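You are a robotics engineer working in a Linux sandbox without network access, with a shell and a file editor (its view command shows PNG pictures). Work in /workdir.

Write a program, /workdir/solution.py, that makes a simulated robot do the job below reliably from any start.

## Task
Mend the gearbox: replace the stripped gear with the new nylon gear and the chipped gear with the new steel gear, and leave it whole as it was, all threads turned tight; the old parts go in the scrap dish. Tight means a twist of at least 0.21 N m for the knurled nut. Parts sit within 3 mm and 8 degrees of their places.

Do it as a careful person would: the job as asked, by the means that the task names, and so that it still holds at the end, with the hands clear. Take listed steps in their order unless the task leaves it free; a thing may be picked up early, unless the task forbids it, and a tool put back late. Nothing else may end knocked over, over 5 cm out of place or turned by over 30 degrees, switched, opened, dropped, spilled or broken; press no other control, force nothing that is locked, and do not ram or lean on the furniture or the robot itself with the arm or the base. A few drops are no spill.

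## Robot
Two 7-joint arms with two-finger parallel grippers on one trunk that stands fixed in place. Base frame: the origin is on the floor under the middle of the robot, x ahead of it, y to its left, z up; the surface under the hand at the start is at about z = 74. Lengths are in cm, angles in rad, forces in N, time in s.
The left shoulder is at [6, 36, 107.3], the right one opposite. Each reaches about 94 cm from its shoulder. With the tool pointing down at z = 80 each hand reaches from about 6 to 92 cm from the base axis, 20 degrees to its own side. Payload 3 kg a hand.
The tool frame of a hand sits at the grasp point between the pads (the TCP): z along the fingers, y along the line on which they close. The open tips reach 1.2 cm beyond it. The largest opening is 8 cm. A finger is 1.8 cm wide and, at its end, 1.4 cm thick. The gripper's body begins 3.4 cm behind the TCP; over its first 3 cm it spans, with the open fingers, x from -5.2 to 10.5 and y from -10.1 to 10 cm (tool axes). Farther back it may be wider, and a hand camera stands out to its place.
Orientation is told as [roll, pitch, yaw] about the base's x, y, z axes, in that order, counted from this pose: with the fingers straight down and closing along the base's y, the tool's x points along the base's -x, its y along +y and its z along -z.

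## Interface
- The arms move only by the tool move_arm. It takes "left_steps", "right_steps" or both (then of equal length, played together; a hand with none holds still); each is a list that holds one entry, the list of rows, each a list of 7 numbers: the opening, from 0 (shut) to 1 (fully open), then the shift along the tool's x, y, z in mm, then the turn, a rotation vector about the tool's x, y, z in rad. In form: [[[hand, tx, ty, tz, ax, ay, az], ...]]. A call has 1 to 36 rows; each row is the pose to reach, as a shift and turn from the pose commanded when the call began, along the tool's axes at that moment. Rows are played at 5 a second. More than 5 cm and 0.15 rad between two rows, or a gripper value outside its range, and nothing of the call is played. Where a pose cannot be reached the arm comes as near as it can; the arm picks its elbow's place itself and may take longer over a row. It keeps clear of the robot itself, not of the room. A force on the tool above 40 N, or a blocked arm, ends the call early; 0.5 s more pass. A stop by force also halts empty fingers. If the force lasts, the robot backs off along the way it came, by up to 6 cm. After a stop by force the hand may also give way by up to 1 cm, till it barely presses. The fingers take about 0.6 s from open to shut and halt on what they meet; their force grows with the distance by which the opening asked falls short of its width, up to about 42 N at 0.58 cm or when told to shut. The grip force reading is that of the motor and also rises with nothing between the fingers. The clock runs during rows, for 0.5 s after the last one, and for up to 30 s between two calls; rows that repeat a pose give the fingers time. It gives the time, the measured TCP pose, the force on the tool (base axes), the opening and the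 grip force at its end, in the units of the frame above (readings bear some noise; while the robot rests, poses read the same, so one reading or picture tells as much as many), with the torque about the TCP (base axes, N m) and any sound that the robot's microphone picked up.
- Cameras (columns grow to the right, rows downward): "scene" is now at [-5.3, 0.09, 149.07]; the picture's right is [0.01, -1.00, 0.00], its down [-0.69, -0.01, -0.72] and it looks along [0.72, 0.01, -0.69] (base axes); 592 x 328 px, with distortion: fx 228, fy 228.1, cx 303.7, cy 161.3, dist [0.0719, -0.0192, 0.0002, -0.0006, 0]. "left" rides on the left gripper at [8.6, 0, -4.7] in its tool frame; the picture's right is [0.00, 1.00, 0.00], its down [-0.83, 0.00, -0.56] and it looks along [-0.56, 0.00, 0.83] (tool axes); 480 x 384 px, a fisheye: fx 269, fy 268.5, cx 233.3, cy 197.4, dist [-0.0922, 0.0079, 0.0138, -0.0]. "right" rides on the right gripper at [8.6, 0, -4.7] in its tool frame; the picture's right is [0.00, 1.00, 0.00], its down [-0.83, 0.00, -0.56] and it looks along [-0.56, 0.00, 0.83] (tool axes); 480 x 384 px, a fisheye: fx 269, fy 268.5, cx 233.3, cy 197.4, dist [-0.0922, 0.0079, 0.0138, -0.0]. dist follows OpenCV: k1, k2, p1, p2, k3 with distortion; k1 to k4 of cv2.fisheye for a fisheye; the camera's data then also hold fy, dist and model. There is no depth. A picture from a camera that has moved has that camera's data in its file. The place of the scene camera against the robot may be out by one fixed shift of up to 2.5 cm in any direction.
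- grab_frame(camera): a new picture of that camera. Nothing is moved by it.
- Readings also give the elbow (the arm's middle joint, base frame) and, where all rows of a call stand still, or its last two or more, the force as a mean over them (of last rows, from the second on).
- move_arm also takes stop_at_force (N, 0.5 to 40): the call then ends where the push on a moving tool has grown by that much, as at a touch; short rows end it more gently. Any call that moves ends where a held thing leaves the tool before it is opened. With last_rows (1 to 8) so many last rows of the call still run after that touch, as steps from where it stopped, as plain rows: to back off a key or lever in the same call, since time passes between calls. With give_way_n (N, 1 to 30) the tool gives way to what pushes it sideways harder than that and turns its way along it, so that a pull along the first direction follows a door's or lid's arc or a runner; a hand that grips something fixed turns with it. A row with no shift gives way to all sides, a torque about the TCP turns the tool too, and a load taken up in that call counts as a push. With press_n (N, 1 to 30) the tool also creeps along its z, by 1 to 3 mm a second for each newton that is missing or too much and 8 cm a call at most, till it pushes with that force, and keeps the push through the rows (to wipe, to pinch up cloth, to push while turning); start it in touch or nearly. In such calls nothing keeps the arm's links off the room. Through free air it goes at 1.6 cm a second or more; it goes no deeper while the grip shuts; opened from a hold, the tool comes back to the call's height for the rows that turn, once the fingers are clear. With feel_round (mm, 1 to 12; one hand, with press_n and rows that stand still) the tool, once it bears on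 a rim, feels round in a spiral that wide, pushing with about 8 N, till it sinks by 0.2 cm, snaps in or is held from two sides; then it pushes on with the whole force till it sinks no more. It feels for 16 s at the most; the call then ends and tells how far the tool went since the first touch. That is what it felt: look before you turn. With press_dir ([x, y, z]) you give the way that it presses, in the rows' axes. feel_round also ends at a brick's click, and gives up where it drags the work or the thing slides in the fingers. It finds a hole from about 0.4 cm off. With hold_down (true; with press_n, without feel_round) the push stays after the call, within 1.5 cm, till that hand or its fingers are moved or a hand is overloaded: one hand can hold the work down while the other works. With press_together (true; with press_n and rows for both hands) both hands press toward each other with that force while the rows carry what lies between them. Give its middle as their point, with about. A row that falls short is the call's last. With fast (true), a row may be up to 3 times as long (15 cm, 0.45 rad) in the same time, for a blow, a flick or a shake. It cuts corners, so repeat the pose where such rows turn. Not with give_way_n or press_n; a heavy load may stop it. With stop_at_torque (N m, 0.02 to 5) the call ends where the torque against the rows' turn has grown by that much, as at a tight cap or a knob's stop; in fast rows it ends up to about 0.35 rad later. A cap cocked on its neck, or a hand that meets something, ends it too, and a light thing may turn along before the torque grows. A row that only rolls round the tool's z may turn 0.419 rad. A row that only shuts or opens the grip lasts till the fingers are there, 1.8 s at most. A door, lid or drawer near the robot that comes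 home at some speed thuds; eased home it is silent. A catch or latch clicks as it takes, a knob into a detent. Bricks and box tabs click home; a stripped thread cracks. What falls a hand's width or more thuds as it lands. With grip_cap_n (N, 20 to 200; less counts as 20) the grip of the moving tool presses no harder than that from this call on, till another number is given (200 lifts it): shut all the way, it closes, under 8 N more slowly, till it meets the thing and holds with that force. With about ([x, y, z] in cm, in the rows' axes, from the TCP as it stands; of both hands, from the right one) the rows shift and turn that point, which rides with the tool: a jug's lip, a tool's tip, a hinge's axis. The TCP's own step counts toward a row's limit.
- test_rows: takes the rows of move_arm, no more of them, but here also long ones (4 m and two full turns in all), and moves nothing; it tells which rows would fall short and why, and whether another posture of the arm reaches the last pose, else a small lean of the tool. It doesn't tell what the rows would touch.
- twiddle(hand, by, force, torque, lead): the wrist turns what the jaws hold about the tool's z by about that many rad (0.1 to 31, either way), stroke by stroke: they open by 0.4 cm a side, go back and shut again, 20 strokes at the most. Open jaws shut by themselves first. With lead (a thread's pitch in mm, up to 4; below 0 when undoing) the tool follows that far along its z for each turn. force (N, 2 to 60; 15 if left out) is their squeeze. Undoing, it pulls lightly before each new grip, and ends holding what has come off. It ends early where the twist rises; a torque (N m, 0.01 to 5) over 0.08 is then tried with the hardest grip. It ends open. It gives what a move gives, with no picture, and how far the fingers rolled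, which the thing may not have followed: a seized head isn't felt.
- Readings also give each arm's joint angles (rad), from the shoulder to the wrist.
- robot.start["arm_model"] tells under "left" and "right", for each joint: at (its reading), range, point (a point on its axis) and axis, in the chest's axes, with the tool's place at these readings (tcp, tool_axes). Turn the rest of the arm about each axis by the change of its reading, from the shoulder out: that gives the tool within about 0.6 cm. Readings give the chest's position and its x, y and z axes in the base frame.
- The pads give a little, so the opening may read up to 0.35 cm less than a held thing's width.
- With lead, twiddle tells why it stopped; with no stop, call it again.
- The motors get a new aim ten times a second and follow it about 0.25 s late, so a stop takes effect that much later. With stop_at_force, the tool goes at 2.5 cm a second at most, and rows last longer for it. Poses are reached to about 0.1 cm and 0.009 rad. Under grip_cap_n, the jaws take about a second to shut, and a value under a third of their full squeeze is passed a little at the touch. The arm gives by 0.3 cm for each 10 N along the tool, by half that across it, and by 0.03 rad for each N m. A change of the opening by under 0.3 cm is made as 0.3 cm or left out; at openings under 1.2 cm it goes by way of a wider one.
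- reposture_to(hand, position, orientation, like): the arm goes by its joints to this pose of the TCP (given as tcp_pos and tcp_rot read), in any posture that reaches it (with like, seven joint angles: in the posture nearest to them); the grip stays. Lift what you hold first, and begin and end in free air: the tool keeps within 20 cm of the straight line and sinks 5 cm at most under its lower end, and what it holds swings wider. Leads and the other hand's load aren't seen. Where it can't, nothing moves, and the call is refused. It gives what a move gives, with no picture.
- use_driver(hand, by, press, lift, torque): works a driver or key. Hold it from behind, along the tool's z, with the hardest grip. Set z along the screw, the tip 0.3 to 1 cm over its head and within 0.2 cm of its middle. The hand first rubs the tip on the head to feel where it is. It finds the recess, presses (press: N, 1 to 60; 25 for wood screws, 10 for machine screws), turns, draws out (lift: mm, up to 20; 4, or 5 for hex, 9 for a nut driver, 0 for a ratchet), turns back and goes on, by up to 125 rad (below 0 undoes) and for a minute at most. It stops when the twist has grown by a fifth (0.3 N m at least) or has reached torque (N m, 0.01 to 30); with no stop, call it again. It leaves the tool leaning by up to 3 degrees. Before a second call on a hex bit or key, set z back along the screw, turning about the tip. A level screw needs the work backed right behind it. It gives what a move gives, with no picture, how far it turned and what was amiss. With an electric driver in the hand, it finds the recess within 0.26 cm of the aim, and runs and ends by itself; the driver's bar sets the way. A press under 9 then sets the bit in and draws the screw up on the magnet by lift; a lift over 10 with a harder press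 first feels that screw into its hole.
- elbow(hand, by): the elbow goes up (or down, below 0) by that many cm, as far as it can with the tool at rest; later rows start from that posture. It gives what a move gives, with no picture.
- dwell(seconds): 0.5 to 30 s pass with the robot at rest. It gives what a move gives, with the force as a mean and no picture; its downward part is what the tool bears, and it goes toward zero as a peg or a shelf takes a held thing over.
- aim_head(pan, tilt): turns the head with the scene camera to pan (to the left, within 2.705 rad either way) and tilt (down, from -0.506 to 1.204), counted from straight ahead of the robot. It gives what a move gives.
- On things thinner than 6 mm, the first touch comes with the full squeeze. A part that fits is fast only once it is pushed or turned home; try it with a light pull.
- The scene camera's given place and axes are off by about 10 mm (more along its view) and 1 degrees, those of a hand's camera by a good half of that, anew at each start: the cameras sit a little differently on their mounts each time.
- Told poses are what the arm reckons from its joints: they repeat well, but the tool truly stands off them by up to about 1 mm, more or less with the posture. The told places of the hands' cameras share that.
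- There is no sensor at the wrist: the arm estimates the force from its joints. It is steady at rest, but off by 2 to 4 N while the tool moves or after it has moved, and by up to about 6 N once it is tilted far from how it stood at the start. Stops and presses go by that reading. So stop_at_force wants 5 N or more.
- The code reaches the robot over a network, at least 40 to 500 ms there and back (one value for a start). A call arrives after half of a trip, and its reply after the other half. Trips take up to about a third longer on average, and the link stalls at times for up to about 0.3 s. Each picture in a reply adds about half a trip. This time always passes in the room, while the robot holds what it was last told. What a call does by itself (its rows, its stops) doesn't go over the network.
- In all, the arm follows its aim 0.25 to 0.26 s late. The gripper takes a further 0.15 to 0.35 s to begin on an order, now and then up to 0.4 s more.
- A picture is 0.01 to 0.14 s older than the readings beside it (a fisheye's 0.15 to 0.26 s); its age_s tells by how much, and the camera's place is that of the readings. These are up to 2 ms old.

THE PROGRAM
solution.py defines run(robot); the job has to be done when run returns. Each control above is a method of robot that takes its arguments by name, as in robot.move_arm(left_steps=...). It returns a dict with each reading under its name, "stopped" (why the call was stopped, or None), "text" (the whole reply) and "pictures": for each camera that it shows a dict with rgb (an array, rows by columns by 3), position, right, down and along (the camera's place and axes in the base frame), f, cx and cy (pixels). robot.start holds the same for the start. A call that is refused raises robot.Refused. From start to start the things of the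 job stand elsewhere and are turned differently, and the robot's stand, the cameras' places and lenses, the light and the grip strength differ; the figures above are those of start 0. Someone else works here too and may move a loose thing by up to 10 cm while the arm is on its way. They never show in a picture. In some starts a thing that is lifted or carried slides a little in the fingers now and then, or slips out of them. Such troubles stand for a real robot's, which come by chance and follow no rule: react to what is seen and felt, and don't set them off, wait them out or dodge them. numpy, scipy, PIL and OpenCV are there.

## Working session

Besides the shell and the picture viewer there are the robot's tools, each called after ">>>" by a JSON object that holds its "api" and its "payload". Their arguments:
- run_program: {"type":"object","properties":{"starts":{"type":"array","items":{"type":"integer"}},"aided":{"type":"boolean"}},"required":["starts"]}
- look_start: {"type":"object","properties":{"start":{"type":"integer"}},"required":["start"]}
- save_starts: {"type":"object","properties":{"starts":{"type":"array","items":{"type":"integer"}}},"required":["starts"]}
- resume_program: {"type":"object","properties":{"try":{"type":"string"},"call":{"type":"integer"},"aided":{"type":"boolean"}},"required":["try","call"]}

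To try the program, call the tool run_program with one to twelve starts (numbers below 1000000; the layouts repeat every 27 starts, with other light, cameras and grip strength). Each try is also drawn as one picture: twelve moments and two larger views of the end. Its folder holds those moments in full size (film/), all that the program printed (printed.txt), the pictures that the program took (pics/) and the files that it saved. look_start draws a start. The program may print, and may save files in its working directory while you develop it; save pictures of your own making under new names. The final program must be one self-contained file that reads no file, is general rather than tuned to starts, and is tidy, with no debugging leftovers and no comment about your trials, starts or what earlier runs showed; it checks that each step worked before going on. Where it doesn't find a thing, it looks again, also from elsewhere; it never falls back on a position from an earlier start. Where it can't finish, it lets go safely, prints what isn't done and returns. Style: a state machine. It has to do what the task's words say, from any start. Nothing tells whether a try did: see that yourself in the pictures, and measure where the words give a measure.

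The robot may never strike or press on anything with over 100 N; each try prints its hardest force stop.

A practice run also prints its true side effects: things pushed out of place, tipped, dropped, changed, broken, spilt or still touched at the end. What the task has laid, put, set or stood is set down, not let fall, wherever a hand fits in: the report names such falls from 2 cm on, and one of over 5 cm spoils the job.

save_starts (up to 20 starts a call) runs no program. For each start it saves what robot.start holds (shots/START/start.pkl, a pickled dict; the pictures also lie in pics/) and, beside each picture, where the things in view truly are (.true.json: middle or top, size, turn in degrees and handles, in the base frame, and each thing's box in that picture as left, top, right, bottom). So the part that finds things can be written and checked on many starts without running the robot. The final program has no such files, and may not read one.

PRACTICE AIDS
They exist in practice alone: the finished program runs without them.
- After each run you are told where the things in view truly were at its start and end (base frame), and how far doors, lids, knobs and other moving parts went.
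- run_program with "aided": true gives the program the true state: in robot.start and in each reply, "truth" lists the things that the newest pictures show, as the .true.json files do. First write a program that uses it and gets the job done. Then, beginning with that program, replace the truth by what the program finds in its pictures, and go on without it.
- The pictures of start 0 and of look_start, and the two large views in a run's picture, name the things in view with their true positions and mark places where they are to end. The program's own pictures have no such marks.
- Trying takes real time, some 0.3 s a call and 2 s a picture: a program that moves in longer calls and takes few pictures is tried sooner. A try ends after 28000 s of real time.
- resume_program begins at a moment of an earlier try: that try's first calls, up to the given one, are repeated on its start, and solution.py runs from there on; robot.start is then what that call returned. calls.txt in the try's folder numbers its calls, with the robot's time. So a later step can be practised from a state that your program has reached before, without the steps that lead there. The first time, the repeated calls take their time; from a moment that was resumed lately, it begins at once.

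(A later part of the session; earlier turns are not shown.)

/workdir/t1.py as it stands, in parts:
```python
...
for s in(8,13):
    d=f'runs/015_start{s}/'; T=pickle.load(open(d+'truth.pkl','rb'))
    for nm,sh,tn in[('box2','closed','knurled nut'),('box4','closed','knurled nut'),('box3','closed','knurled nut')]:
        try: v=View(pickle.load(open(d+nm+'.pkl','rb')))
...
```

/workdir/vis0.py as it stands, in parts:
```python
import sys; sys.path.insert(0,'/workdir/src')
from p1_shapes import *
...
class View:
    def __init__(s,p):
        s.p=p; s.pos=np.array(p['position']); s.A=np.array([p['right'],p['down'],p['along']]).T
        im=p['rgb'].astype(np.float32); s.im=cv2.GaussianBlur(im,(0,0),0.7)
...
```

View /tmp/c.png

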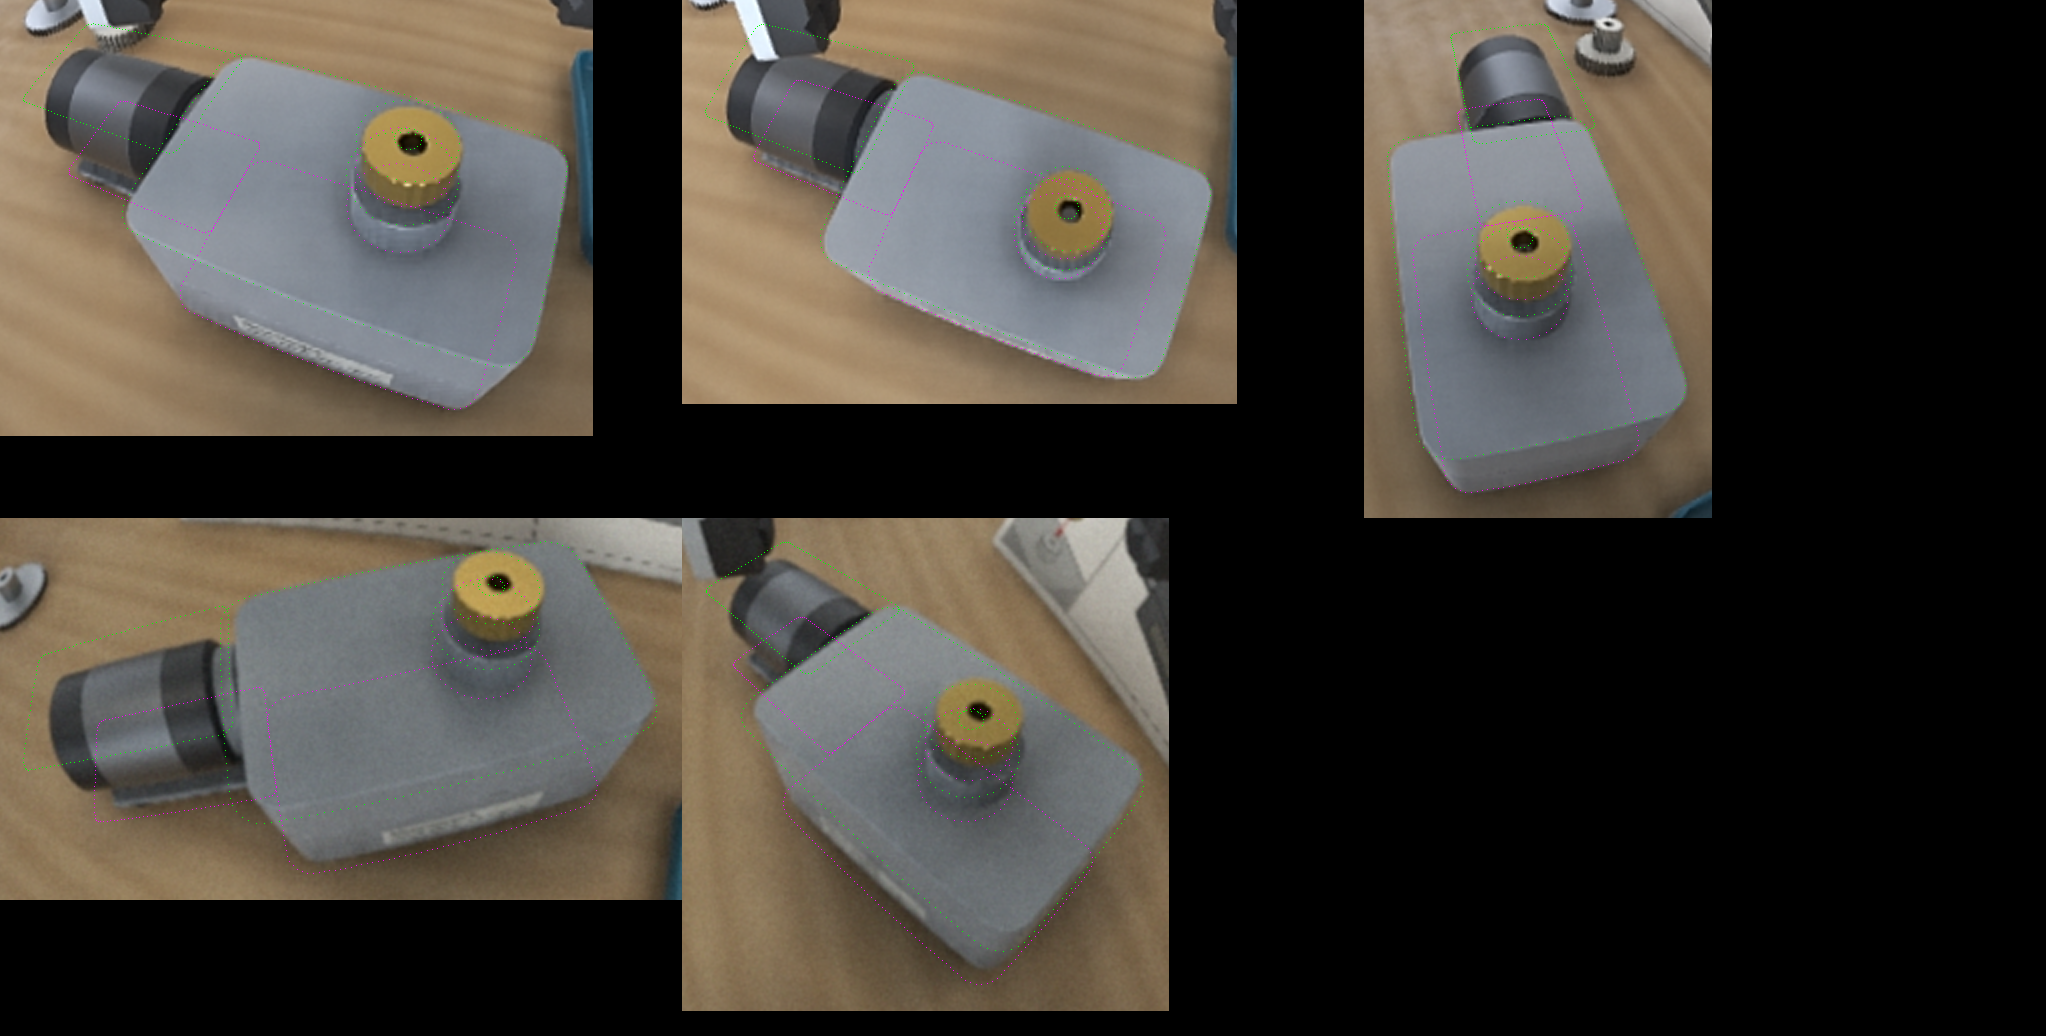

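```bash
cd /workdir; cat > src/p1_shapes.py <<'E'
import math
from collections import namedtuple
from functools import lru_cache

import cv2
import numpy as np
from scipy.spatial.transform import Rotation

TABLE = 74.0
UP = np.array([0.0, 0.0, 1.0])

# ---------------------------------------------------------------- shapes (cm)

# An upright prism over a rounded rectangle, in its part's own axes; blur is the
# uncertainty of its outline in a picture, in pixels (large for teeth).
Block = namedtuple("Block", "x y half_x half_y radius foot top blur", defaults=(0.6,))
# blocks give outlines and hide things, rims only give outlines, bulk only hides.
Shape = namedtuple("Shape", "blocks rims bulk", defaults=((), ()))


def disc(radius, foot, top, blur=0.6):
    return Block(0.0, 0.0, radius, radius, radius, foot, top, blur)


def bore(radius, top):
    return disc(radius, top, top, 0.3)


def housing(top):
    return Block(-1.9, 0.3, 7.6, 4.8, 1.2, 0.0, top)


MOTOR = Block(-15.2, 2.9, 5.7, 3.2, 0.5, 0.0, 6.8)
NUT = Shape((disc(1.5, 0.6, 1.9),), (bore(0.4, 1.9),), (disc(0.9, 0.0, 0.6),))
CLUSTER = Shape((disc(2.25, 0.0, 1.4, 1.5), disc(1.1, 1.4, 3.8, 1.5)), (bore(0.44, 3.8),))
WHEEL = Shape((disc(3.2, 0.0, 0.8, 1.2), disc(1.1, 0.8, 2.8)), (bore(0.44, 2.8),))
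COVER = Shape((housing(3.4), disc(1.8, 3.4, 5.2)), (bore(0.5, 5.2),))
OPEN_CASE = Shape((housing(4.6),), (Block(-1.9, 0.3, 7.2, 4.4, 0.8, 4.6, 4.6),), (MOTOR,))
COVERED_CASE = Shape((housing(8.0), disc(1.8, 8.0, 9.8)), (), (MOTOR, disc(0.4, 0.0, 11.1)))
WHOLE_CASE = Shape((housing(8.0), disc(1.8, 8.0, 9.8), disc(1.5, 10.4, 11.7)), (bore(0.4, 11.7),), (MOTOR,))
DISH = Shape((Block(0.0, 0.0, 6.0, 8.0, 1.5, 0.0, 2.2),))


@lru_cache(maxsize=None)
def outline(block, step=0.3):
    """Points round a block and their outward normals."""
    inner = np.array([block.half_x, block.half_y]) - block.radius
    count = max(5, int(math.pi / 2 * block.radius / step))
    points, normals = [], []
    for quarter, signs in enumerate([(1, 1), (-1, 1), (-1, -1), (1, -1)]):
        angles = (quarter + (np.arange(count) + 0.5) / count) * math.pi / 2
        normal = np.c_[np.cos(angles), np.sin(angles)]
        points.append(signs * inner + block.radius * normal)
        normals.append(normal)
        length = 2 * inner[quarter % 2]
        steps = int(length / step)
        if steps:
            angle = (quarter + 1) * math.pi / 2
            normal = np.array([math.cos(angle), math.sin(angle)])
            run = (np.arange(steps) + 0.5)[:, None] / steps * length * [-normal[1], normal[0]]
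            points.append(signs * inner + block.radius * normal + run)
            normals.append(np.tile(normal, (steps, 1)))
    return np.vstack(points) + [block.x, block.y], np.vstack(normals)


def plan_distance(block, points):
    """Signed distance from a block's outline, seen from above."""
    over = np.abs(points[..., :2] - [block.x, block.y]) - [block.half_x, block.half_y] + block.radius
    return np.linalg.norm(np.maximum(over, 0), axis=-1) + np.minimum(over.max(-1), 0) - block.radius


def at_height(points, z):
    return np.concatenate([points[..., :2], np.full(points.shape[:-1] + (1,), z)], axis=-1)


def turn_of(pose):
    return Rotation.from_euler("xyz", pose[3:]).as_matrix()


def to_base(pose, points):
    """A pose is [x, y, z, roll, pitch, yaw]; a part's origin is at its foot, on its bore."""
    return np.asarray(points) @ turn_of(pose).T + pose[:3]


def to_local(pose, points):
    return (np.asarray(points) - pose[:3]) @ turn_of(pose)


def standing(x, y, yaw=0.0, z=TABLE):
    return np.array([x, y, z, 0.0, 0.0, yaw])


def wrap(angle):
    return (angle + math.pi) % (2 * math.pi) - math.pi

E
cat > src/p2_vision.py <<'E'
from p1_shapes import *  #DEV

# ---------------------------------------------------------------- pictures

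FINGERS_DOWN = np.diag([-1.0, 1.0, -1.0])
MOUNT_SPREAD = np.array([0.6, 0.6, 0.6, 0.012, 0.012, 0.012])


def sample(image, pixels, outside=0.0):
    flat = pixels.reshape(-1, 2).astype(np.float32)
    padded = np.vstack([flat, np.zeros((-len(flat) % 512, 2), np.float32)]).reshape(-1, 512, 2)
    values = cv2.remap(image, padded, None, cv2.INTER_LINEAR, borderValue=[outside] * 4)
    return values.reshape(padded.size // 2, -1)[:len(flat)].reshape(pixels.shape[:-1] + image.shape[2:])


class Picture:
    """A hand camera's picture. mount is the camera's shift and turn off its told place."""

    def __init__(self, data, tool, gap, mount):
        self.lens = data
        self.tool = tool
        self.mount = mount
        self.told_axes = np.array([data["right"], data["down"], data["along"]]).T
        self.rgb = data["rgb"].astype(np.float32)
        self.valid = self._clear_view(gap)
        red, green, blue = cv2.split(self.rgb)
        self.channels = np.dstack([cv2.GaussianBlur((red + green + blue) / 3, (0, 0), 0.6),
                                   cv2.GaussianBlur(red - blue, (0, 0), 0.9),
                                   cv2.GaussianBlur(green - (red + blue) / 2, (0, 0), 0.9)])

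    def camera(self, mount=None):
        mount = self.mount if mount is None else mount
        return (self.lens["position"] + self.told_axes @ mount[:3],
                self.told_axes @ Rotation.from_rotvec(mount[3:]).as_matrix())

    def project(self, points, mount=None):
        eye, axes = self.camera(mount)
        ray = (points - eye) @ axes
        side = np.maximum(np.hypot(ray[..., 0], ray[..., 1]), 1e-9)
        angle = np.minimum(np.arctan2(side, ray[..., 2]), 1.5)
        scale = angle * np.polyval([*self.lens["dist"][::-1], 1.0], angle ** 2) / side
        return (ray[..., :2] * scale[..., None] * [self.lens["f"], self.lens["fy"]]
                + [self.lens["cx"], self.lens["cy"]])

    def _clear_view(self, gap):
        """1 where the picture shows the room, 0 on the fingers and the lens's rim."""
        height, width = self.rgb.shape[:2]
        valid = np.zeros((height, width), np.float32)
        cv2.circle(valid, (int(self.lens["cx"]), int(self.lens["cy"])), int(0.97 * self.lens["f"]), 1, -1)
        valid[:3] = valid[-3:] = valid[:, :3] = valid[:, -3:] = 0
        margin = 0.15 if self.mount.any() else 0.7
        pad = [(0.0, 1.2), (1.5, 1.2), (0.0, -1.4), (1.8, -1.4)]
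        shank = [(0.6, -1.2), (2.0, 0.0), (3.0, -3.6), (5.5, -3.0)]
        for side in (-1, 1):
            for piece in (pad, shank):
                corners = [[x, side * (gap / 2 + y + dy), -z + dz] for y, z in piece
                           for x in (-1.0 - margin, 1.0 + margin)
                           for dy in (-margin, margin) for dz in (-margin, margin)]
                hull = cv2.convexHull(self.project(to_base(self.tool, corners)).astype(np.int32))
                cv2.fillConvexPoly(valid, hull, 0)
        return valid

    def slopes(self, blur):
        """The picture's structure tensor (xx, xy, yy), summed over its channels."""
        smooth = cv2.GaussianBlur(self.channels, (0, 0), blur)
        dx, dy = (cv2.Sobel(smooth, cv2.CV_32F, *order, scale=0.125) for order in ((1, 0), (0, 1)))
        return np.dstack([(dx * dx).sum(2), (dx * dy).sum(2), (dy * dy).sum(2)]) * self.valid[..., None]


# ---------------------------------------------------------------- fitting shapes to edges

Edges = namedtuple("Edges", "points pixels normals blur")


def visible_edges(shape, pose, picture, mount=None):
    """The points of a shape's outlines that the picture can show."""
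    points, tangents, blur = [], [], []
    for block in shape.blocks + shape.rims:
        ring, normal = outline(block)
        for z in {block.foot, block.top}:
            points.append(at_height(ring, z))
            tangents.append(at_height(normal[:, ::-1] * [-1, 1], 0.0))
            blur.append(np.full(len(ring), block.blur * (1 if z == block.top else 2)))
    points, tangents, blur = np.vstack(points), np.vstack(tangents), np.concatenate(blur)
    sight = to_local(pose, picture.camera(mount)[0]) - points
    sight /= np.linalg.norm(sight, axis=1, keepdims=True)
    rays = points[:, None] + sight[:, None] * np.geomspace(0.2, 14, 28)[:, None]
    seen = np.ones(len(points), bool)
    for block in shape.blocks + shape.bulk:
        inside = (rays[..., 2] > block.foot) & (rays[..., 2] < block.top) & (plan_distance(block, rays) < 0)
        seen &= ~inside.any(1)
    pixels = picture.project(to_base(pose, points), mount)
    along = picture.project(to_base(pose, points + 0.02 * tangents), mount) - pixels
    normals = along[:, ::-1] * [1, -1] / np.linalg.norm(along, axis=1, keepdims=True)
    seen &= sample(picture.valid, pixels) > 0.99
    return Edges(points[seen], pixels[seen], normals[seen], blur[seen])


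def edge_support(tensor, pixels, normals):
    """0 to 1: how clearly the picture has an edge across each normal."""
    xx, xy, yy = np.moveaxis(sample(tensor, pixels), -1, 0)
    nx, ny = normals.T
    across = xx * nx * nx + 2 * xy * nx * ny + yy * ny * ny
    return np.maximum(2 * across - xx - yy, 0) / (xx + yy + 4.0)


def support(shape, pose, picture):
    """How well a pose explains the picture's edges, 0 to 1."""
    edges = visible_edges(shape, pose, picture)
    if len(edges.points) < 20:
        return 0.0
    values = edge_support(picture.slopes(0.8), edges.pixels, edges.normals)
    return float(np.average(values, weights=1 / edges.blur))


def best_shift(shape, pose, picture, reach, turns=(0.0,), plane=((1, 0, 0), (0, 1, 0))):
    """The pose, shifted within a plane and turned, whose outlines lie best on edges."""
    steps = np.arange(-reach, reach + 0.01, 0.12)
    shifts = np.stack(np.meshgrid(steps, steps), -1).reshape(-1, 2)
    tensor = picture.slopes(1.3)
    best, best_score = pose, -1.0
    for turn in turns:
        turned = pose + [0, 0, 0, 0, 0, turn]
        edges = visible_edges(shape, turned, picture)
        if len(edges.points) < 20:
            continue
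        points = to_base(turned, edges.points)
        rates = np.stack([(picture.project(points + 0.5 * way) - picture.project(points - 0.5 * way))
                          for way in np.array(plane, float)])
        pixels = edges.pixels + np.tensordot(shifts, rates, 1)
        scores = np.average(edge_support(tensor, pixels, edges.normals), axis=1, weights=1 / edges.blur)
        if scores.max() > best_score:
            best_score = scores.max()
            best = turned + np.r_[shifts[scores.argmax()] @ np.array(plane, float), 0, 0, 0]
    return best


def snap(edges, picture, reach):
    """The nearest strong edge across each outline point: (points, pixels, normals, weights)."""
    offsets = np.arange(-reach - 1, reach + 1.01, 0.5)
    tangents = edges.normals[:, ::-1] * [-1, 1] * np.maximum(1.0, 1.5 * edges.blur)[:, None]
    line = edges.pixels[:, None] + offsets[:, None] * edges.normals[:, None]
    profile = sum(sample(picture.channels, line + k * tangents[:, None]) for k in (-1, 0, 1)) / 3
    slope = np.linalg.norm(profile[:, 2:] - profile[:, :-2], axis=2)
    offsets = offsets[1:-1]
    peaks = (slope[:, 1:-1] >= slope[:, :-2]) & (slope[:, 1:-1] > slope[:, 2:])
    merit = peaks * slope[:, 1:-1] * np.exp(-0.5 * (offsets[1:-1] / (0.6 * reach)) ** 2)
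    index, rows = merit.argmax(1) + 1, np.arange(len(slope))
    before, peak, after = (slope[rows, index + k] for k in (-1, 0, 1))
    offset = offsets[index] + 0.25 * (before - after) / np.minimum(before - 2 * peak + after, -1e-6)
    found = merit.max(1) > 0
    weights = peak ** 2 / (peak ** 2 + 25.0) / edges.blur
    pixels = edges.pixels + offset[:, None] * edges.normals
    return edges.points[found], pixels[found], edges.normals[found], weights[found]


def adjust(pictures, matches, pose, pose_prior, pose_spread, mount, free_mount):
    """Robust least squares over a pose and, if asked, the camera's mount."""
    def misfit(values):
        return np.concatenate([
            ((picture.project(to_base(values[:6], points), values[6:]) - pixels) * normals).sum(1)
            for picture, (points, pixels, normals, _) in zip(pictures, matches)])

    values = np.r_[pose, mount]
    prior = np.r_[pose_prior, np.zeros(6)]
    spread = np.r_[pose_spread, MOUNT_SPREAD * free_mount]
    free = np.flatnonzero(spread)
    weights = np.concatenate([match[3] for match in matches])
    for step in range(6):
        error = misfit(values)
        rates = np.stack([(misfit(values + 1e-4 * np.eye(12)[k]) - error) / 1e-4 for k in free], 1)
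        trust = 0.25 * weights ** 2 / (1 + (error * weights / (3.0 if step < 2 else 1.2)) ** 2)
        stiffness = 1 / spread[free] ** 2
        values[free] -= np.linalg.solve(rates.T @ (rates * trust[:, None]) + np.diag(stiffness),
                                        rates.T @ (trust * error) + stiffness * (values - prior)[free])
    return values[:6], values[6:]


def refine(shape, pose, pictures, spread, prior=None, free_mount=False, reaches=(4, 3, 2)):
    """Pull a pose (and the mount of the pictures' camera) onto the edges."""
    prior = pose if prior is None else prior
    mount = pictures[0].mount
    for reach in reaches:
        edges = [visible_edges(shape, pose, picture) for picture in pictures]
        usable = [(p, snap(e, p, reach)) for p, e in zip(pictures, edges) if len(e.points) >= 20]
        if usable:
            pose, mount[:] = adjust(*zip(*usable), pose, prior, spread, mount, free_mount)
    return pose


def is_round(shape):
    return shape.blocks[0].half_x == shape.blocks[0].radius


def spread_on_table(shape, height=0.0):
    return np.array([5.0, 5.0, height, 0.0, 0.0, 0.0 if is_round(shape) else 0.5])


def fit_standing(shape, pose, picture, reach, height=0.0):
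    """The pose of an upright part from one picture, given a guess within reach."""
    turns = (0.0,) if is_round(shape) else np.arange(-5, 6) * 0.025
    return refine(shape, best_shift(shape, pose, picture, reach, turns), [picture], spread_on_table(shape, height))


def calibrate(shape, pose, pictures):
    """Solve for the camera's mount and a part's pose from several pictures of it."""
    singles = [fit_standing(shape, pose, picture, 2.0, height=1.0) for picture in pictures]
    matches = [snap(visible_edges(shape, single, p), p, 2) for single, p in zip(singles, pictures)]
    spread = spread_on_table(shape, 0.05)
    mount = pictures[0].mount
    fitted, mount[:] = adjust(pictures, matches, np.median(singles, 0), pose, spread, mount, True)
    return refine(shape, fitted, pictures, spread, pose, True, (3, 2, 2))

E
cat > dev.py <<'E'
import sys; sys.path.insert(0,'/workdir/src')
from p2_vision import *
import pickle,glob,os
np.set_printoptions(precision=3,suppress=True,linewidth=170)
def load(f,mount):
    p=pickle.load(open(f,'rb'))
    tool=np.r_[p['tcp'],Rotation.from_matrix(p['R']@FINGERS_DOWN).as_euler('xyz')]
    return Picture(p,tool,p['gap'],mount)
def draw(v,shape,q,sc=2,pad=25,crop=True):
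    im=v.rgb[:,:,::-1]*(0.6+0.4*v.valid[...,None]); im=cv2.resize(im.astype(np.uint8),None,fx=sc,fy=sc,interpolation=cv2.INTER_CUBIC)
    e=visible_edges(shape,q,v); U=(e.pixels+.5)*sc-.5
    for x in U: cv2.circle(im,(int(round(x[0])),int(round(x[1]))),1,(0,255,0),-1)
    if crop and len(U):
        a=np.maximum(U.min(0)-pad,0).astype(int); b=(U.max(0)+pad).astype(int); im=im[a[1]:b[1],a[0]:b[0]]
    return im[::-1,::-1]
def tile(ims,n,out='/tmp/c.png'):
    H=max(i.shape[0] for i in ims);W=max(i.shape[1] for i in ims)
    ims=[cv2.copyMakeBorder(np.ascontiguousarray(i),0,H-i.shape[0],0,W-i.shape[1],0) for i in ims]
    while len(ims)%n: ims.append(ims[0]*0)
    cv2.imwrite(out,np.vstack([np.hstack(ims[i:i+n]) for i in range(0,len(ims),n)]))
def stats(shape,q,pics,acc):
    # residual (px, outward) per block edge
    for v in pics:
        e=visible_edges(shape,q,v); P,U,N,W=snap(e,v,2.5)
        X=to_base(q,P); r=((U-v.project(X))*N).sum(1)
        for b in shape.blocks+shape.rims:
            for z in {b.foot,b.top}:
                m=(abs(P[:,2]-z)<1e-6)&(abs(plan_distance(b,P))<1e-6)
                if not m.any(): continue
                def rate(d): return ((v.project(to_base(q,P[m]+0.01*d))-v.project(X[m]))*N[m]).sum(1)/0.01
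                g=np.stack([(plan_distance(b,P[m]+1e-3*np.eye(3)[k])-plan_distance(b,P[m]))/1e-3 for k in(0,1)]+[np.zeros(m.sum())],1)
                corner=(np.abs(g[:,0])+np.abs(g[:,1])-1)
                acc.setdefault((round(b.half_x,2),z),[]).append(np.c_[r[m],W[m]*e.blur.min()*0+W[m],rate(g),rate(UP),-rate(g)*corner])
def report(acc,rnd=False):
    for k,v in acc.items():
        A=np.vstack(v); w=A[:,1]; cols=[2,3] if k[0]<4 else [2,3,4]
        for it in range(5):
            x=np.linalg.lstsq(A[:,cols]*w[:,None],A[:,0]*w,rcond=None)[0]; e=A[:,0]-A[:,cols]@x; w=A[:,1]/np.sqrt(1+(e/.6)**2)
        print(k,len(A),'grow,dz,(dr)',x,'mad',np.median(abs(e)).round(2),'w',np.median(A[:,1]).round(2))
E
cat > t2.py <<'E'
from dev import *
import time
acc={}
for d in sorted(glob.glob('runs/015_start*/')):
    T=pickle.load(open(d+'truth.pkl','rb')); m=np.zeros(6)
    pics=[load(f,m) for f in sorted(glob.glob(d+'box?.pkl'))]
    t=T['knurled nut']; q0=standing(*t['centre'][:2],np.radians(t['yaw']))
    t0=time.time(); q=calibrate(WHOLE_CASE,q0+[.5,-.4,0,0,0,.05],pics)
    print(d[5:],(q-q0)[[0,1,2]],np.degrees(q-q0)[5].round(2),m,np.round([support(WHOLE_CASE,q,p) for p in pics],2),round(time.time()-t0,1))
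    stats(WHOLE_CASE,q,pics,acc)
report(acc)
E
python3 t2.py
```

```text
015_start0/ [-0.018  0.094  0.008] 0.61 [ 0.455 -0.352  1.063  0.004 -0.008 -0.002] [0.78 0.89 0.81 0.81] 1.2
015_start13/ [-0.047  0.083 -0.005] 0.34 [ 0.522 -0.214 -0.954  0.004 -0.005 -0.003] [0.84 0.89 0.79 0.82] 1.1
015_start15/ [-0.073  0.061  0.05 ] 0.32 [-0.06  -0.028 -0.139 -0.003  0.004  0.01 ] [0.82 0.91 0.84 0.82 0.88] 1.3
015_start20/ [-0.042 -0.024  0.053] -0.43 [ 0.152  0.149 -0.449 -0.002  0.012 -0.002] [0.89 0.91 0.89 0.86 0.88] 1.3
015_start24/ [-0.02  -0.084  0.089] 0.51 [-0.398  0.16  -1.058  0.007  0.013 -0.007] [0.83 0.85 0.83 0.84 0.9 ] 1.2
015_start26/ [0.025 0.042 0.026] -0.1 [ 0.2    0.124 -0.451  0.008 -0.002 -0.011] [0.88 0.92 0.86 0.87 0.9 ] 1.3
015_start4/ [-0.014  0.085  0.096] 0.57 [-0.173  0.525 -0.38   0.002 -0.006  0.001] [0.83 0.89 0.82 0.87 0.88] 1.3
015_start5/ [ 0.028  0.03  -0.   ] 0.78 [-0.178  0.079 -0.079  0.013  0.012  0.002] [0.85 0.9  0.83 0.86] 1.1
015_start6/ [ 0.02   0.047 -0.001] 0.78 [ 0.151  0.266 -1.017 -0.005  0.006 -0.002] [0.86 0.88 0.85 0.87 0.89] 1.3
015_start8/ [ 0.064 -0.05   0.08 ] 1.11 [ 0.066  0.312 -0.276  0.008  0.001 -0.016] [0.82 0.86 0.85 0.91 0.9 ] 1.4
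(7.6, 0.0) 2166 grow,dz,(dr) [0.06  0.604 0.08 ] mad 0.24 w 0.75
(7.6, 8.0) 7293 grow,dz,(dr) [ 0.014 -0.013  0.019] mad 0.22 w 1.5
(1.8, 8.0) 766 grow,dz,(dr) [-0.01   0.113] mad 0.4 w 0.31
(1.8, 9.8) 1068 grow,dz,(dr) [-0.072  0.024] mad 0.37 w 1.39
(1.5, 10.4) 597 grow,dz,(dr) [-0.06   0.074] mad 0.2 w 0.73
(1.5, 11.7) 1315 grow,dz,(dr) [-0.033 -0.024] mad 0.2 w 1.6
(0.4, 11.7) 940 grow,dz,(dr) [ 0.001 -0.011] mad 0.22 w 3.28
```

```bash
cd /workdir && ls && cat src/p1_shapes.py && cat src/p2_vision.py
```

```text
__pycache__
col.py
dev.py
geo.py
lib.py
mont.py
pics
runs
shots
solution.py
src
start0
t1.py
t2.py
tab.py
tile.py
vis0.py
import math
from collections import namedtuple
from functools import lru_cache

import cv2
import numpy as np
from scipy.spatial.transform import Rotation

TABLE = 74.0
UP = np.array([0.0, 0.0, 1.0])

# ---------------------------------------------------------------- shapes (cm)

# An upright prism over a rounded rectangle, in its part's own axes; blur is the
# uncertainty of its outline in a picture, in pixels (large for teeth).
Block = namedtuple("Block", "x y half_x half_y radius foot top blur", defaults=(0.6,))
# blocks give outlines and hide things, rims only give outlines, bulk only hides.
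Shape = namedtuple("Shape", "blocks rims bulk", defaults=((), ()))


def disc(radius, foot, top, blur=0.6):
    return Block(0.0, 0.0, radius, radius, radius, foot, top, blur)


def bore(radius, top):
    return disc(radius, top, top, 0.3)


def housing(top):
    return Block(-1.9, 0.3, 7.6, 4.8, 1.2, 0.0, top)


MOTOR = Block(-15.2, 2.9, 5.7, 3.2, 0.5, 0.0, 6.8)
NUT = Shape((disc(1.5, 0.6, 1.9),), (bore(0.4, 1.9),), (disc(0.9, 0.0, 0.6),))
CLUSTER = Shape((disc(2.25, 0.0, 1.4, 1.5), disc(1.1, 1.4, 3.8, 1.5)), (bore(0.44, 3.8),))
WHEEL = Shape((disc(3.2, 0.0, 0.8, 1.2), disc(1.1, 0.8, 2.8)), (bore(0.44, 2.8),))
COVER = Shape((housing(3.4), disc(1.8, 3.4, 5.2)), (bore(0.5, 5.2),))
OPEN_CASE = Shape((housing(4.6),), (Block(-1.9, 0.3, 7.2, 4.4, 0.8, 4.6, 4.6),), (MOTOR,))
COVERED_CASE = Shape((housing(8.0), disc(1.8, 8.0, 9.8)), (), (MOTOR, disc(0.4, 0.0, 11.1)))
WHOLE_CASE = Shape((housing(8.0), disc(1.8, 8.0, 9.8), disc(1.5, 10.4, 11.7)), (bore(0.4, 11.7),), (MOTOR,))
DISH = Shape((Block(0.0, 0.0, 6.0, 8.0, 1.5, 0.0, 2.2),))


@lru_cache(maxsize=None)
def outline(block, step=0.3):
    """Points round a block and their outward normals."""
    inner = np.array([block.half_x, block.half_y]) - block.radius
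    count = max(5, int(math.pi / 2 * block.radius / step))
    points, normals = [], []
    for quarter, signs in enumerate([(1, 1), (-1, 1), (-1, -1), (1, -1)]):
        angles = (quarter + (np.arange(count) + 0.5) / count) * math.pi / 2
        normal = np.c_[np.cos(angles), np.sin(angles)]
        points.append(signs * inner + block.radius * normal)
        normals.append(normal)
        length = 2 * inner[quarter % 2]
        steps = int(length / step)
        if steps:
            angle = (quarter + 1) * math.pi / 2
            normal = np.array([math.cos(angle), math.sin(angle)])
            run = (np.arange(steps) + 0.5)[:, None] / steps * length * [-normal[1], normal[0]]
            points.append(signs * inner + block.radius * normal + run)
            normals.append(np.tile(normal, (steps, 1)))
    return np.vstack(points) + [block.x, block.y], np.vstack(normals)


def plan_distance(block, points):
    """Signed distance from a block's outline, seen from above."""
    over = np.abs(points[..., :2] - [block.x, block.y]) - [block.half_x, block.half_y] + block.radius
    return np.linalg.norm(np.maximum(over, 0), axis=-1) + np.minimum(over.max(-1), 0) - block.radius


def at_height(points, z):
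    return np.concatenate([points[..., :2], np.full(points.shape[:-1] + (1,), z)], axis=-1)


def turn_of(pose):
    return Rotation.from_euler("xyz", pose[3:]).as_matrix()


def to_base(pose, points):
    """A pose is [x, y, z, roll, pitch, yaw]; a part's origin is at its foot, on its bore."""
    return np.asarray(points) @ turn_of(pose).T + pose[:3]


def to_local(pose, points):
    return (np.asarray(points) - pose[:3]) @ turn_of(pose)


def standing(x, y, yaw=0.0, z=TABLE):
    return np.array([x, y, z, 0.0, 0.0, yaw])


def wrap(angle):
    return (angle + math.pi) % (2 * math.pi) - math.pi

from p1_shapes import *  #DEV

# ---------------------------------------------------------------- pictures

FINGERS_DOWN = np.diag([-1.0, 1.0, -1.0])
MOUNT_SPREAD = np.array([0.6, 0.6, 0.6, 0.012, 0.012, 0.012])


def sample(image, pixels, outside=0.0):
    flat = pixels.reshape(-1, 2).astype(np.float32)
    padded = np.vstack([flat, np.zeros((-len(flat) % 512, 2), np.float32)]).reshape(-1, 512, 2)
    values = cv2.remap(image, padded, None, cv2.INTER_LINEAR, borderValue=[outside] * 4)
    return values.reshape(padded.size // 2, -1)[:len(flat)].reshape(pixels.shape[:-1] + image.shape[2:])


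class Picture:
    """A hand camera's picture. mount is the camera's shift and turn off its told place."""

    def __init__(self, data, tool, gap, mount):
        self.lens = data
        self.tool = tool
        self.mount = mount
        self.told_axes = np.array([data["right"], data["down"], data["along"]]).T
        self.rgb = data["rgb"].astype(np.float32)
        self.valid = self._clear_view(gap)
        red, green, blue = cv2.split(self.rgb)
        self.channels = np.dstack([cv2.GaussianBlur((red + green + blue) / 3, (0, 0), 0.6),
                                   cv2.GaussianBlur(red - blue, (0, 0), 0.9),
                                   cv2.GaussianBlur(green - (red + blue) / 2, (0, 0), 0.9)])

    def camera(self, mount=None):
        mount = self.mount if mount is None else mount
        return (self.lens["position"] + self.told_axes @ mount[:3],
                self.told_axes @ Rotation.from_rotvec(mount[3:]).as_matrix())

    def project(self, points, mount=None):
        eye, axes = self.camera(mount)
        ray = (points - eye) @ axes
        side = np.maximum(np.hypot(ray[..., 0], ray[..., 1]), 1e-9)
        angle = np.minimum(np.arctan2(side, ray[..., 2]), 1.5)
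        scale = angle * np.polyval([*self.lens["dist"][::-1], 1.0], angle ** 2) / side
        return (ray[..., :2] * scale[..., None] * [self.lens["f"], self.lens["fy"]]
                + [self.lens["cx"], self.lens["cy"]])

    def _clear_view(self, gap):
        """1 where the picture shows the room, 0 on the fingers and the lens's rim."""
        height, width = self.rgb.shape[:2]
        valid = np.zeros((height, width), np.float32)
        cv2.circle(valid, (int(self.lens["cx"]), int(self.lens["cy"])), int(0.97 * self.lens["f"]), 1, -1)
        valid[:3] = valid[-3:] = valid[:, :3] = valid[:, -3:] = 0
        margin = 0.15 if self.mount.any() else 0.7
        pad = [(0.0, 1.2), (1.5, 1.2), (0.0, -1.4), (1.8, -1.4)]
        shank = [(0.6, -1.2), (2.0, 0.0), (3.0, -3.6), (5.5, -3.0)]
        for side in (-1, 1):
            for piece in (pad, shank):
                corners = [[x, side * (gap / 2 + y + dy), -z + dz] for y, z in piece
                           for x in (-1.0 - margin, 1.0 + margin)
                           for dy in (-margin, margin) for dz in (-margin, margin)]
                hull = cv2.convexHull(self.project(to_base(self.tool, corners)).astype(np.int32))
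                cv2.fillConvexPoly(valid, hull, 0)
        return valid

    def slopes(self, blur):
        """The picture's structure tensor (xx, xy, yy), summed over its channels."""
        smooth = cv2.GaussianBlur(self.channels, (0, 0), blur)
        dx, dy = (cv2.Sobel(smooth, cv2.CV_32F, *order, scale=0.125) for order in ((1, 0), (0, 1)))
        return np.dstack([(dx * dx).sum(2), (dx * dy).sum(2), (dy * dy).sum(2)]) * self.valid[..., None]


# ---------------------------------------------------------------- fitting shapes to edges

Edges = namedtuple("Edges", "points pixels normals blur")


def visible_edges(shape, pose, picture, mount=None):
    """The points of a shape's outlines that the picture can show."""
    points, tangents, blur = [], [], []
    for block in shape.blocks + shape.rims:
        ring, normal = outline(block)
        for z in {block.foot, block.top}:
            points.append(at_height(ring, z))
            tangents.append(at_height(normal[:, ::-1] * [-1, 1], 0.0))
            blur.append(np.full(len(ring), block.blur * (1 if z == block.top else 2)))
    points, tangents, blur = np.vstack(points), np.vstack(tangents), np.concatenate(blur)
    sight = to_local(pose, picture.camera(mount)[0]) - points
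    sight /= np.linalg.norm(sight, axis=1, keepdims=True)
    rays = points[:, None] + sight[:, None] * np.geomspace(0.2, 14, 28)[:, None]
    seen = np.ones(len(points), bool)
    for block in shape.blocks + shape.bulk:
        inside = (rays[..., 2] > block.foot) & (rays[..., 2] < block.top) & (plan_distance(block, rays) < 0)
        seen &= ~inside.any(1)
    pixels = picture.project(to_base(pose, points), mount)
    along = picture.project(to_base(pose, points + 0.02 * tangents), mount) - pixels
    normals = along[:, ::-1] * [1, -1] / np.linalg.norm(along, axis=1, keepdims=True)
    seen &= sample(picture.valid, pixels) > 0.99
    return Edges(points[seen], pixels[seen], normals[seen], blur[seen])


def edge_support(tensor, pixels, normals):
    """0 to 1: how clearly the picture has an edge across each normal."""
    xx, xy, yy = np.moveaxis(sample(tensor, pixels), -1, 0)
    nx, ny = normals.T
    across = xx * nx * nx + 2 * xy * nx * ny + yy * ny * ny
    return np.maximum(2 * across - xx - yy, 0) / (xx + yy + 4.0)


def support(shape, pose, picture):
    """How well a pose explains the picture's edges, 0 to 1."""
    edges = visible_edges(shape, pose, picture)
    if len(edges.points) < 20:
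        return 0.0
    values = edge_support(picture.slopes(0.8), edges.pixels, edges.normals)
    return float(np.average(values, weights=1 / edges.blur))


def best_shift(shape, pose, picture, reach, turns=(0.0,), plane=((1, 0, 0), (0, 1, 0))):
    """The pose, shifted within a plane and turned, whose outlines lie best on edges."""
    steps = np.arange(-reach, reach + 0.01, 0.12)
    shifts = np.stack(np.meshgrid(steps, steps), -1).reshape(-1, 2)
    tensor = picture.slopes(1.3)
    best, best_score = pose, -1.0
    for turn in turns:
        turned = pose + [0, 0, 0, 0, 0, turn]
        edges = visible_edges(shape, turned, picture)
        if len(edges.points) < 20:
            continue
        points = to_base(turned, edges.points)
        rates = np.stack([(picture.project(points + 0.5 * way) - picture.project(points - 0.5 * way))
                          for way in np.array(plane, float)])
        pixels = edges.pixels + np.tensordot(shifts, rates, 1)
        scores = np.average(edge_support(tensor, pixels, edges.normals), axis=1, weights=1 / edges.blur)
        if scores.max() > best_score:
            best_score = scores.max()
            best = turned + np.r_[shifts[scores.argmax()] @ np.array(plane, float), 0, 0, 0]
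    return best


def snap(edges, picture, reach):
    """The nearest strong edge across each outline point: (points, pixels, normals, weights)."""
    offsets = np.arange(-reach - 1, reach + 1.01, 0.5)
    tangents = edges.normals[:, ::-1] * [-1, 1] * np.maximum(1.0, 1.5 * edges.blur)[:, None]
    line = edges.pixels[:, None] + offsets[:, None] * edges.normals[:, None]
    profile = sum(sample(picture.channels, line + k * tangents[:, None]) for k in (-1, 0, 1)) / 3
    slope = np.linalg.norm(profile[:, 2:] - profile[:, :-2], axis=2)
    offsets = offsets[1:-1]
    peaks = (slope[:, 1:-1] >= slope[:, :-2]) & (slope[:, 1:-1] > slope[:, 2:])
    merit = peaks * slope[:, 1:-1] * np.exp(-0.5 * (offsets[1:-1] / (0.6 * reach)) ** 2)
    index, rows = merit.argmax(1) + 1, np.arange(len(slope))
    before, peak, after = (slope[rows, index + k] for k in (-1, 0, 1))
    offset = offsets[index] + 0.25 * (before - after) / np.minimum(before - 2 * peak + after, -1e-6)
    found = merit.max(1) > 0
    weights = peak ** 2 / (peak ** 2 + 25.0) / edges.blur
    pixels = edges.pixels + offset[:, None] * edges.normals
    return edges.points[found], pixels[found], edges.normals[found], weights[found]


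def adjust(pictures, matches, pose, pose_prior, pose_spread, mount, free_mount):
    """Robust least squares over a pose and, if asked, the camera's mount."""
    def misfit(values):
        return np.concatenate([
            ((picture.project(to_base(values[:6], points), values[6:]) - pixels) * normals).sum(1)
            for picture, (points, pixels, normals, _) in zip(pictures, matches)])

    values = np.r_[pose, mount]
    prior = np.r_[pose_prior, np.zeros(6)]
    spread = np.r_[pose_spread, MOUNT_SPREAD * free_mount]
    free = np.flatnonzero(spread)
    weights = np.concatenate([match[3] for match in matches])
    for step in range(6):
        error = misfit(values)
        rates = np.stack([(misfit(values + 1e-4 * np.eye(12)[k]) - error) / 1e-4 for k in free], 1)
        trust = 0.25 * weights ** 2 / (1 + (error * weights / (3.0 if step < 2 else 1.2)) ** 2)
        stiffness = 1 / spread[free] ** 2
        values[free] -= np.linalg.solve(rates.T @ (rates * trust[:, None]) + np.diag(stiffness),
                                        rates.T @ (trust * error) + stiffness * (values - prior)[free])
    return values[:6], values[6:]


def refine(shape, pose, pictures, spread, prior=None, free_mount=False, reaches=(4, 3, 2)):
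    """Pull a pose (and the mount of the pictures' camera) onto the edges."""
    prior = pose if prior is None else prior
    mount = pictures[0].mount
    for reach in reaches:
        edges = [visible_edges(shape, pose, picture) for picture in pictures]
        usable = [(p, snap(e, p, reach)) for p, e in zip(pictures, edges) if len(e.points) >= 20]
        if usable:
            pose, mount[:] = adjust(*zip(*usable), pose, prior, spread, mount, free_mount)
    return pose


def is_round(shape):
    return shape.blocks[0].half_x == shape.blocks[0].radius


def spread_on_table(shape, height=0.0):
    return np.array([5.0, 5.0, height, 0.0, 0.0, 0.0 if is_round(shape) else 0.5])


def fit_standing(shape, pose, picture, reach, height=0.0):
    """The pose of an upright part from one picture, given a guess within reach."""
    turns = (0.0,) if is_round(shape) else np.arange(-5, 6) * 0.025
    return refine(shape, best_shift(shape, pose, picture, reach, turns), [picture], spread_on_table(shape, height))


def calibrate(shape, pose, pictures):
    """Solve for the camera's mount and a part's pose from several pictures of it."""
    singles = [fit_standing(shape, pose, picture, 2.0, height=1.0) for picture in pictures]
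    matches = [snap(visible_edges(shape, single, p), p, 2) for single, p in zip(singles, pictures)]
    spread = spread_on_table(shape, 0.05)
    mount = pictures[0].mount
    fitted, mount[:] = adjust(pictures, matches, np.median(singles, 0), pose, spread, mount, True)
    return refine(shape, fitted, pictures, spread, pose, True, (3, 2, 2))
```

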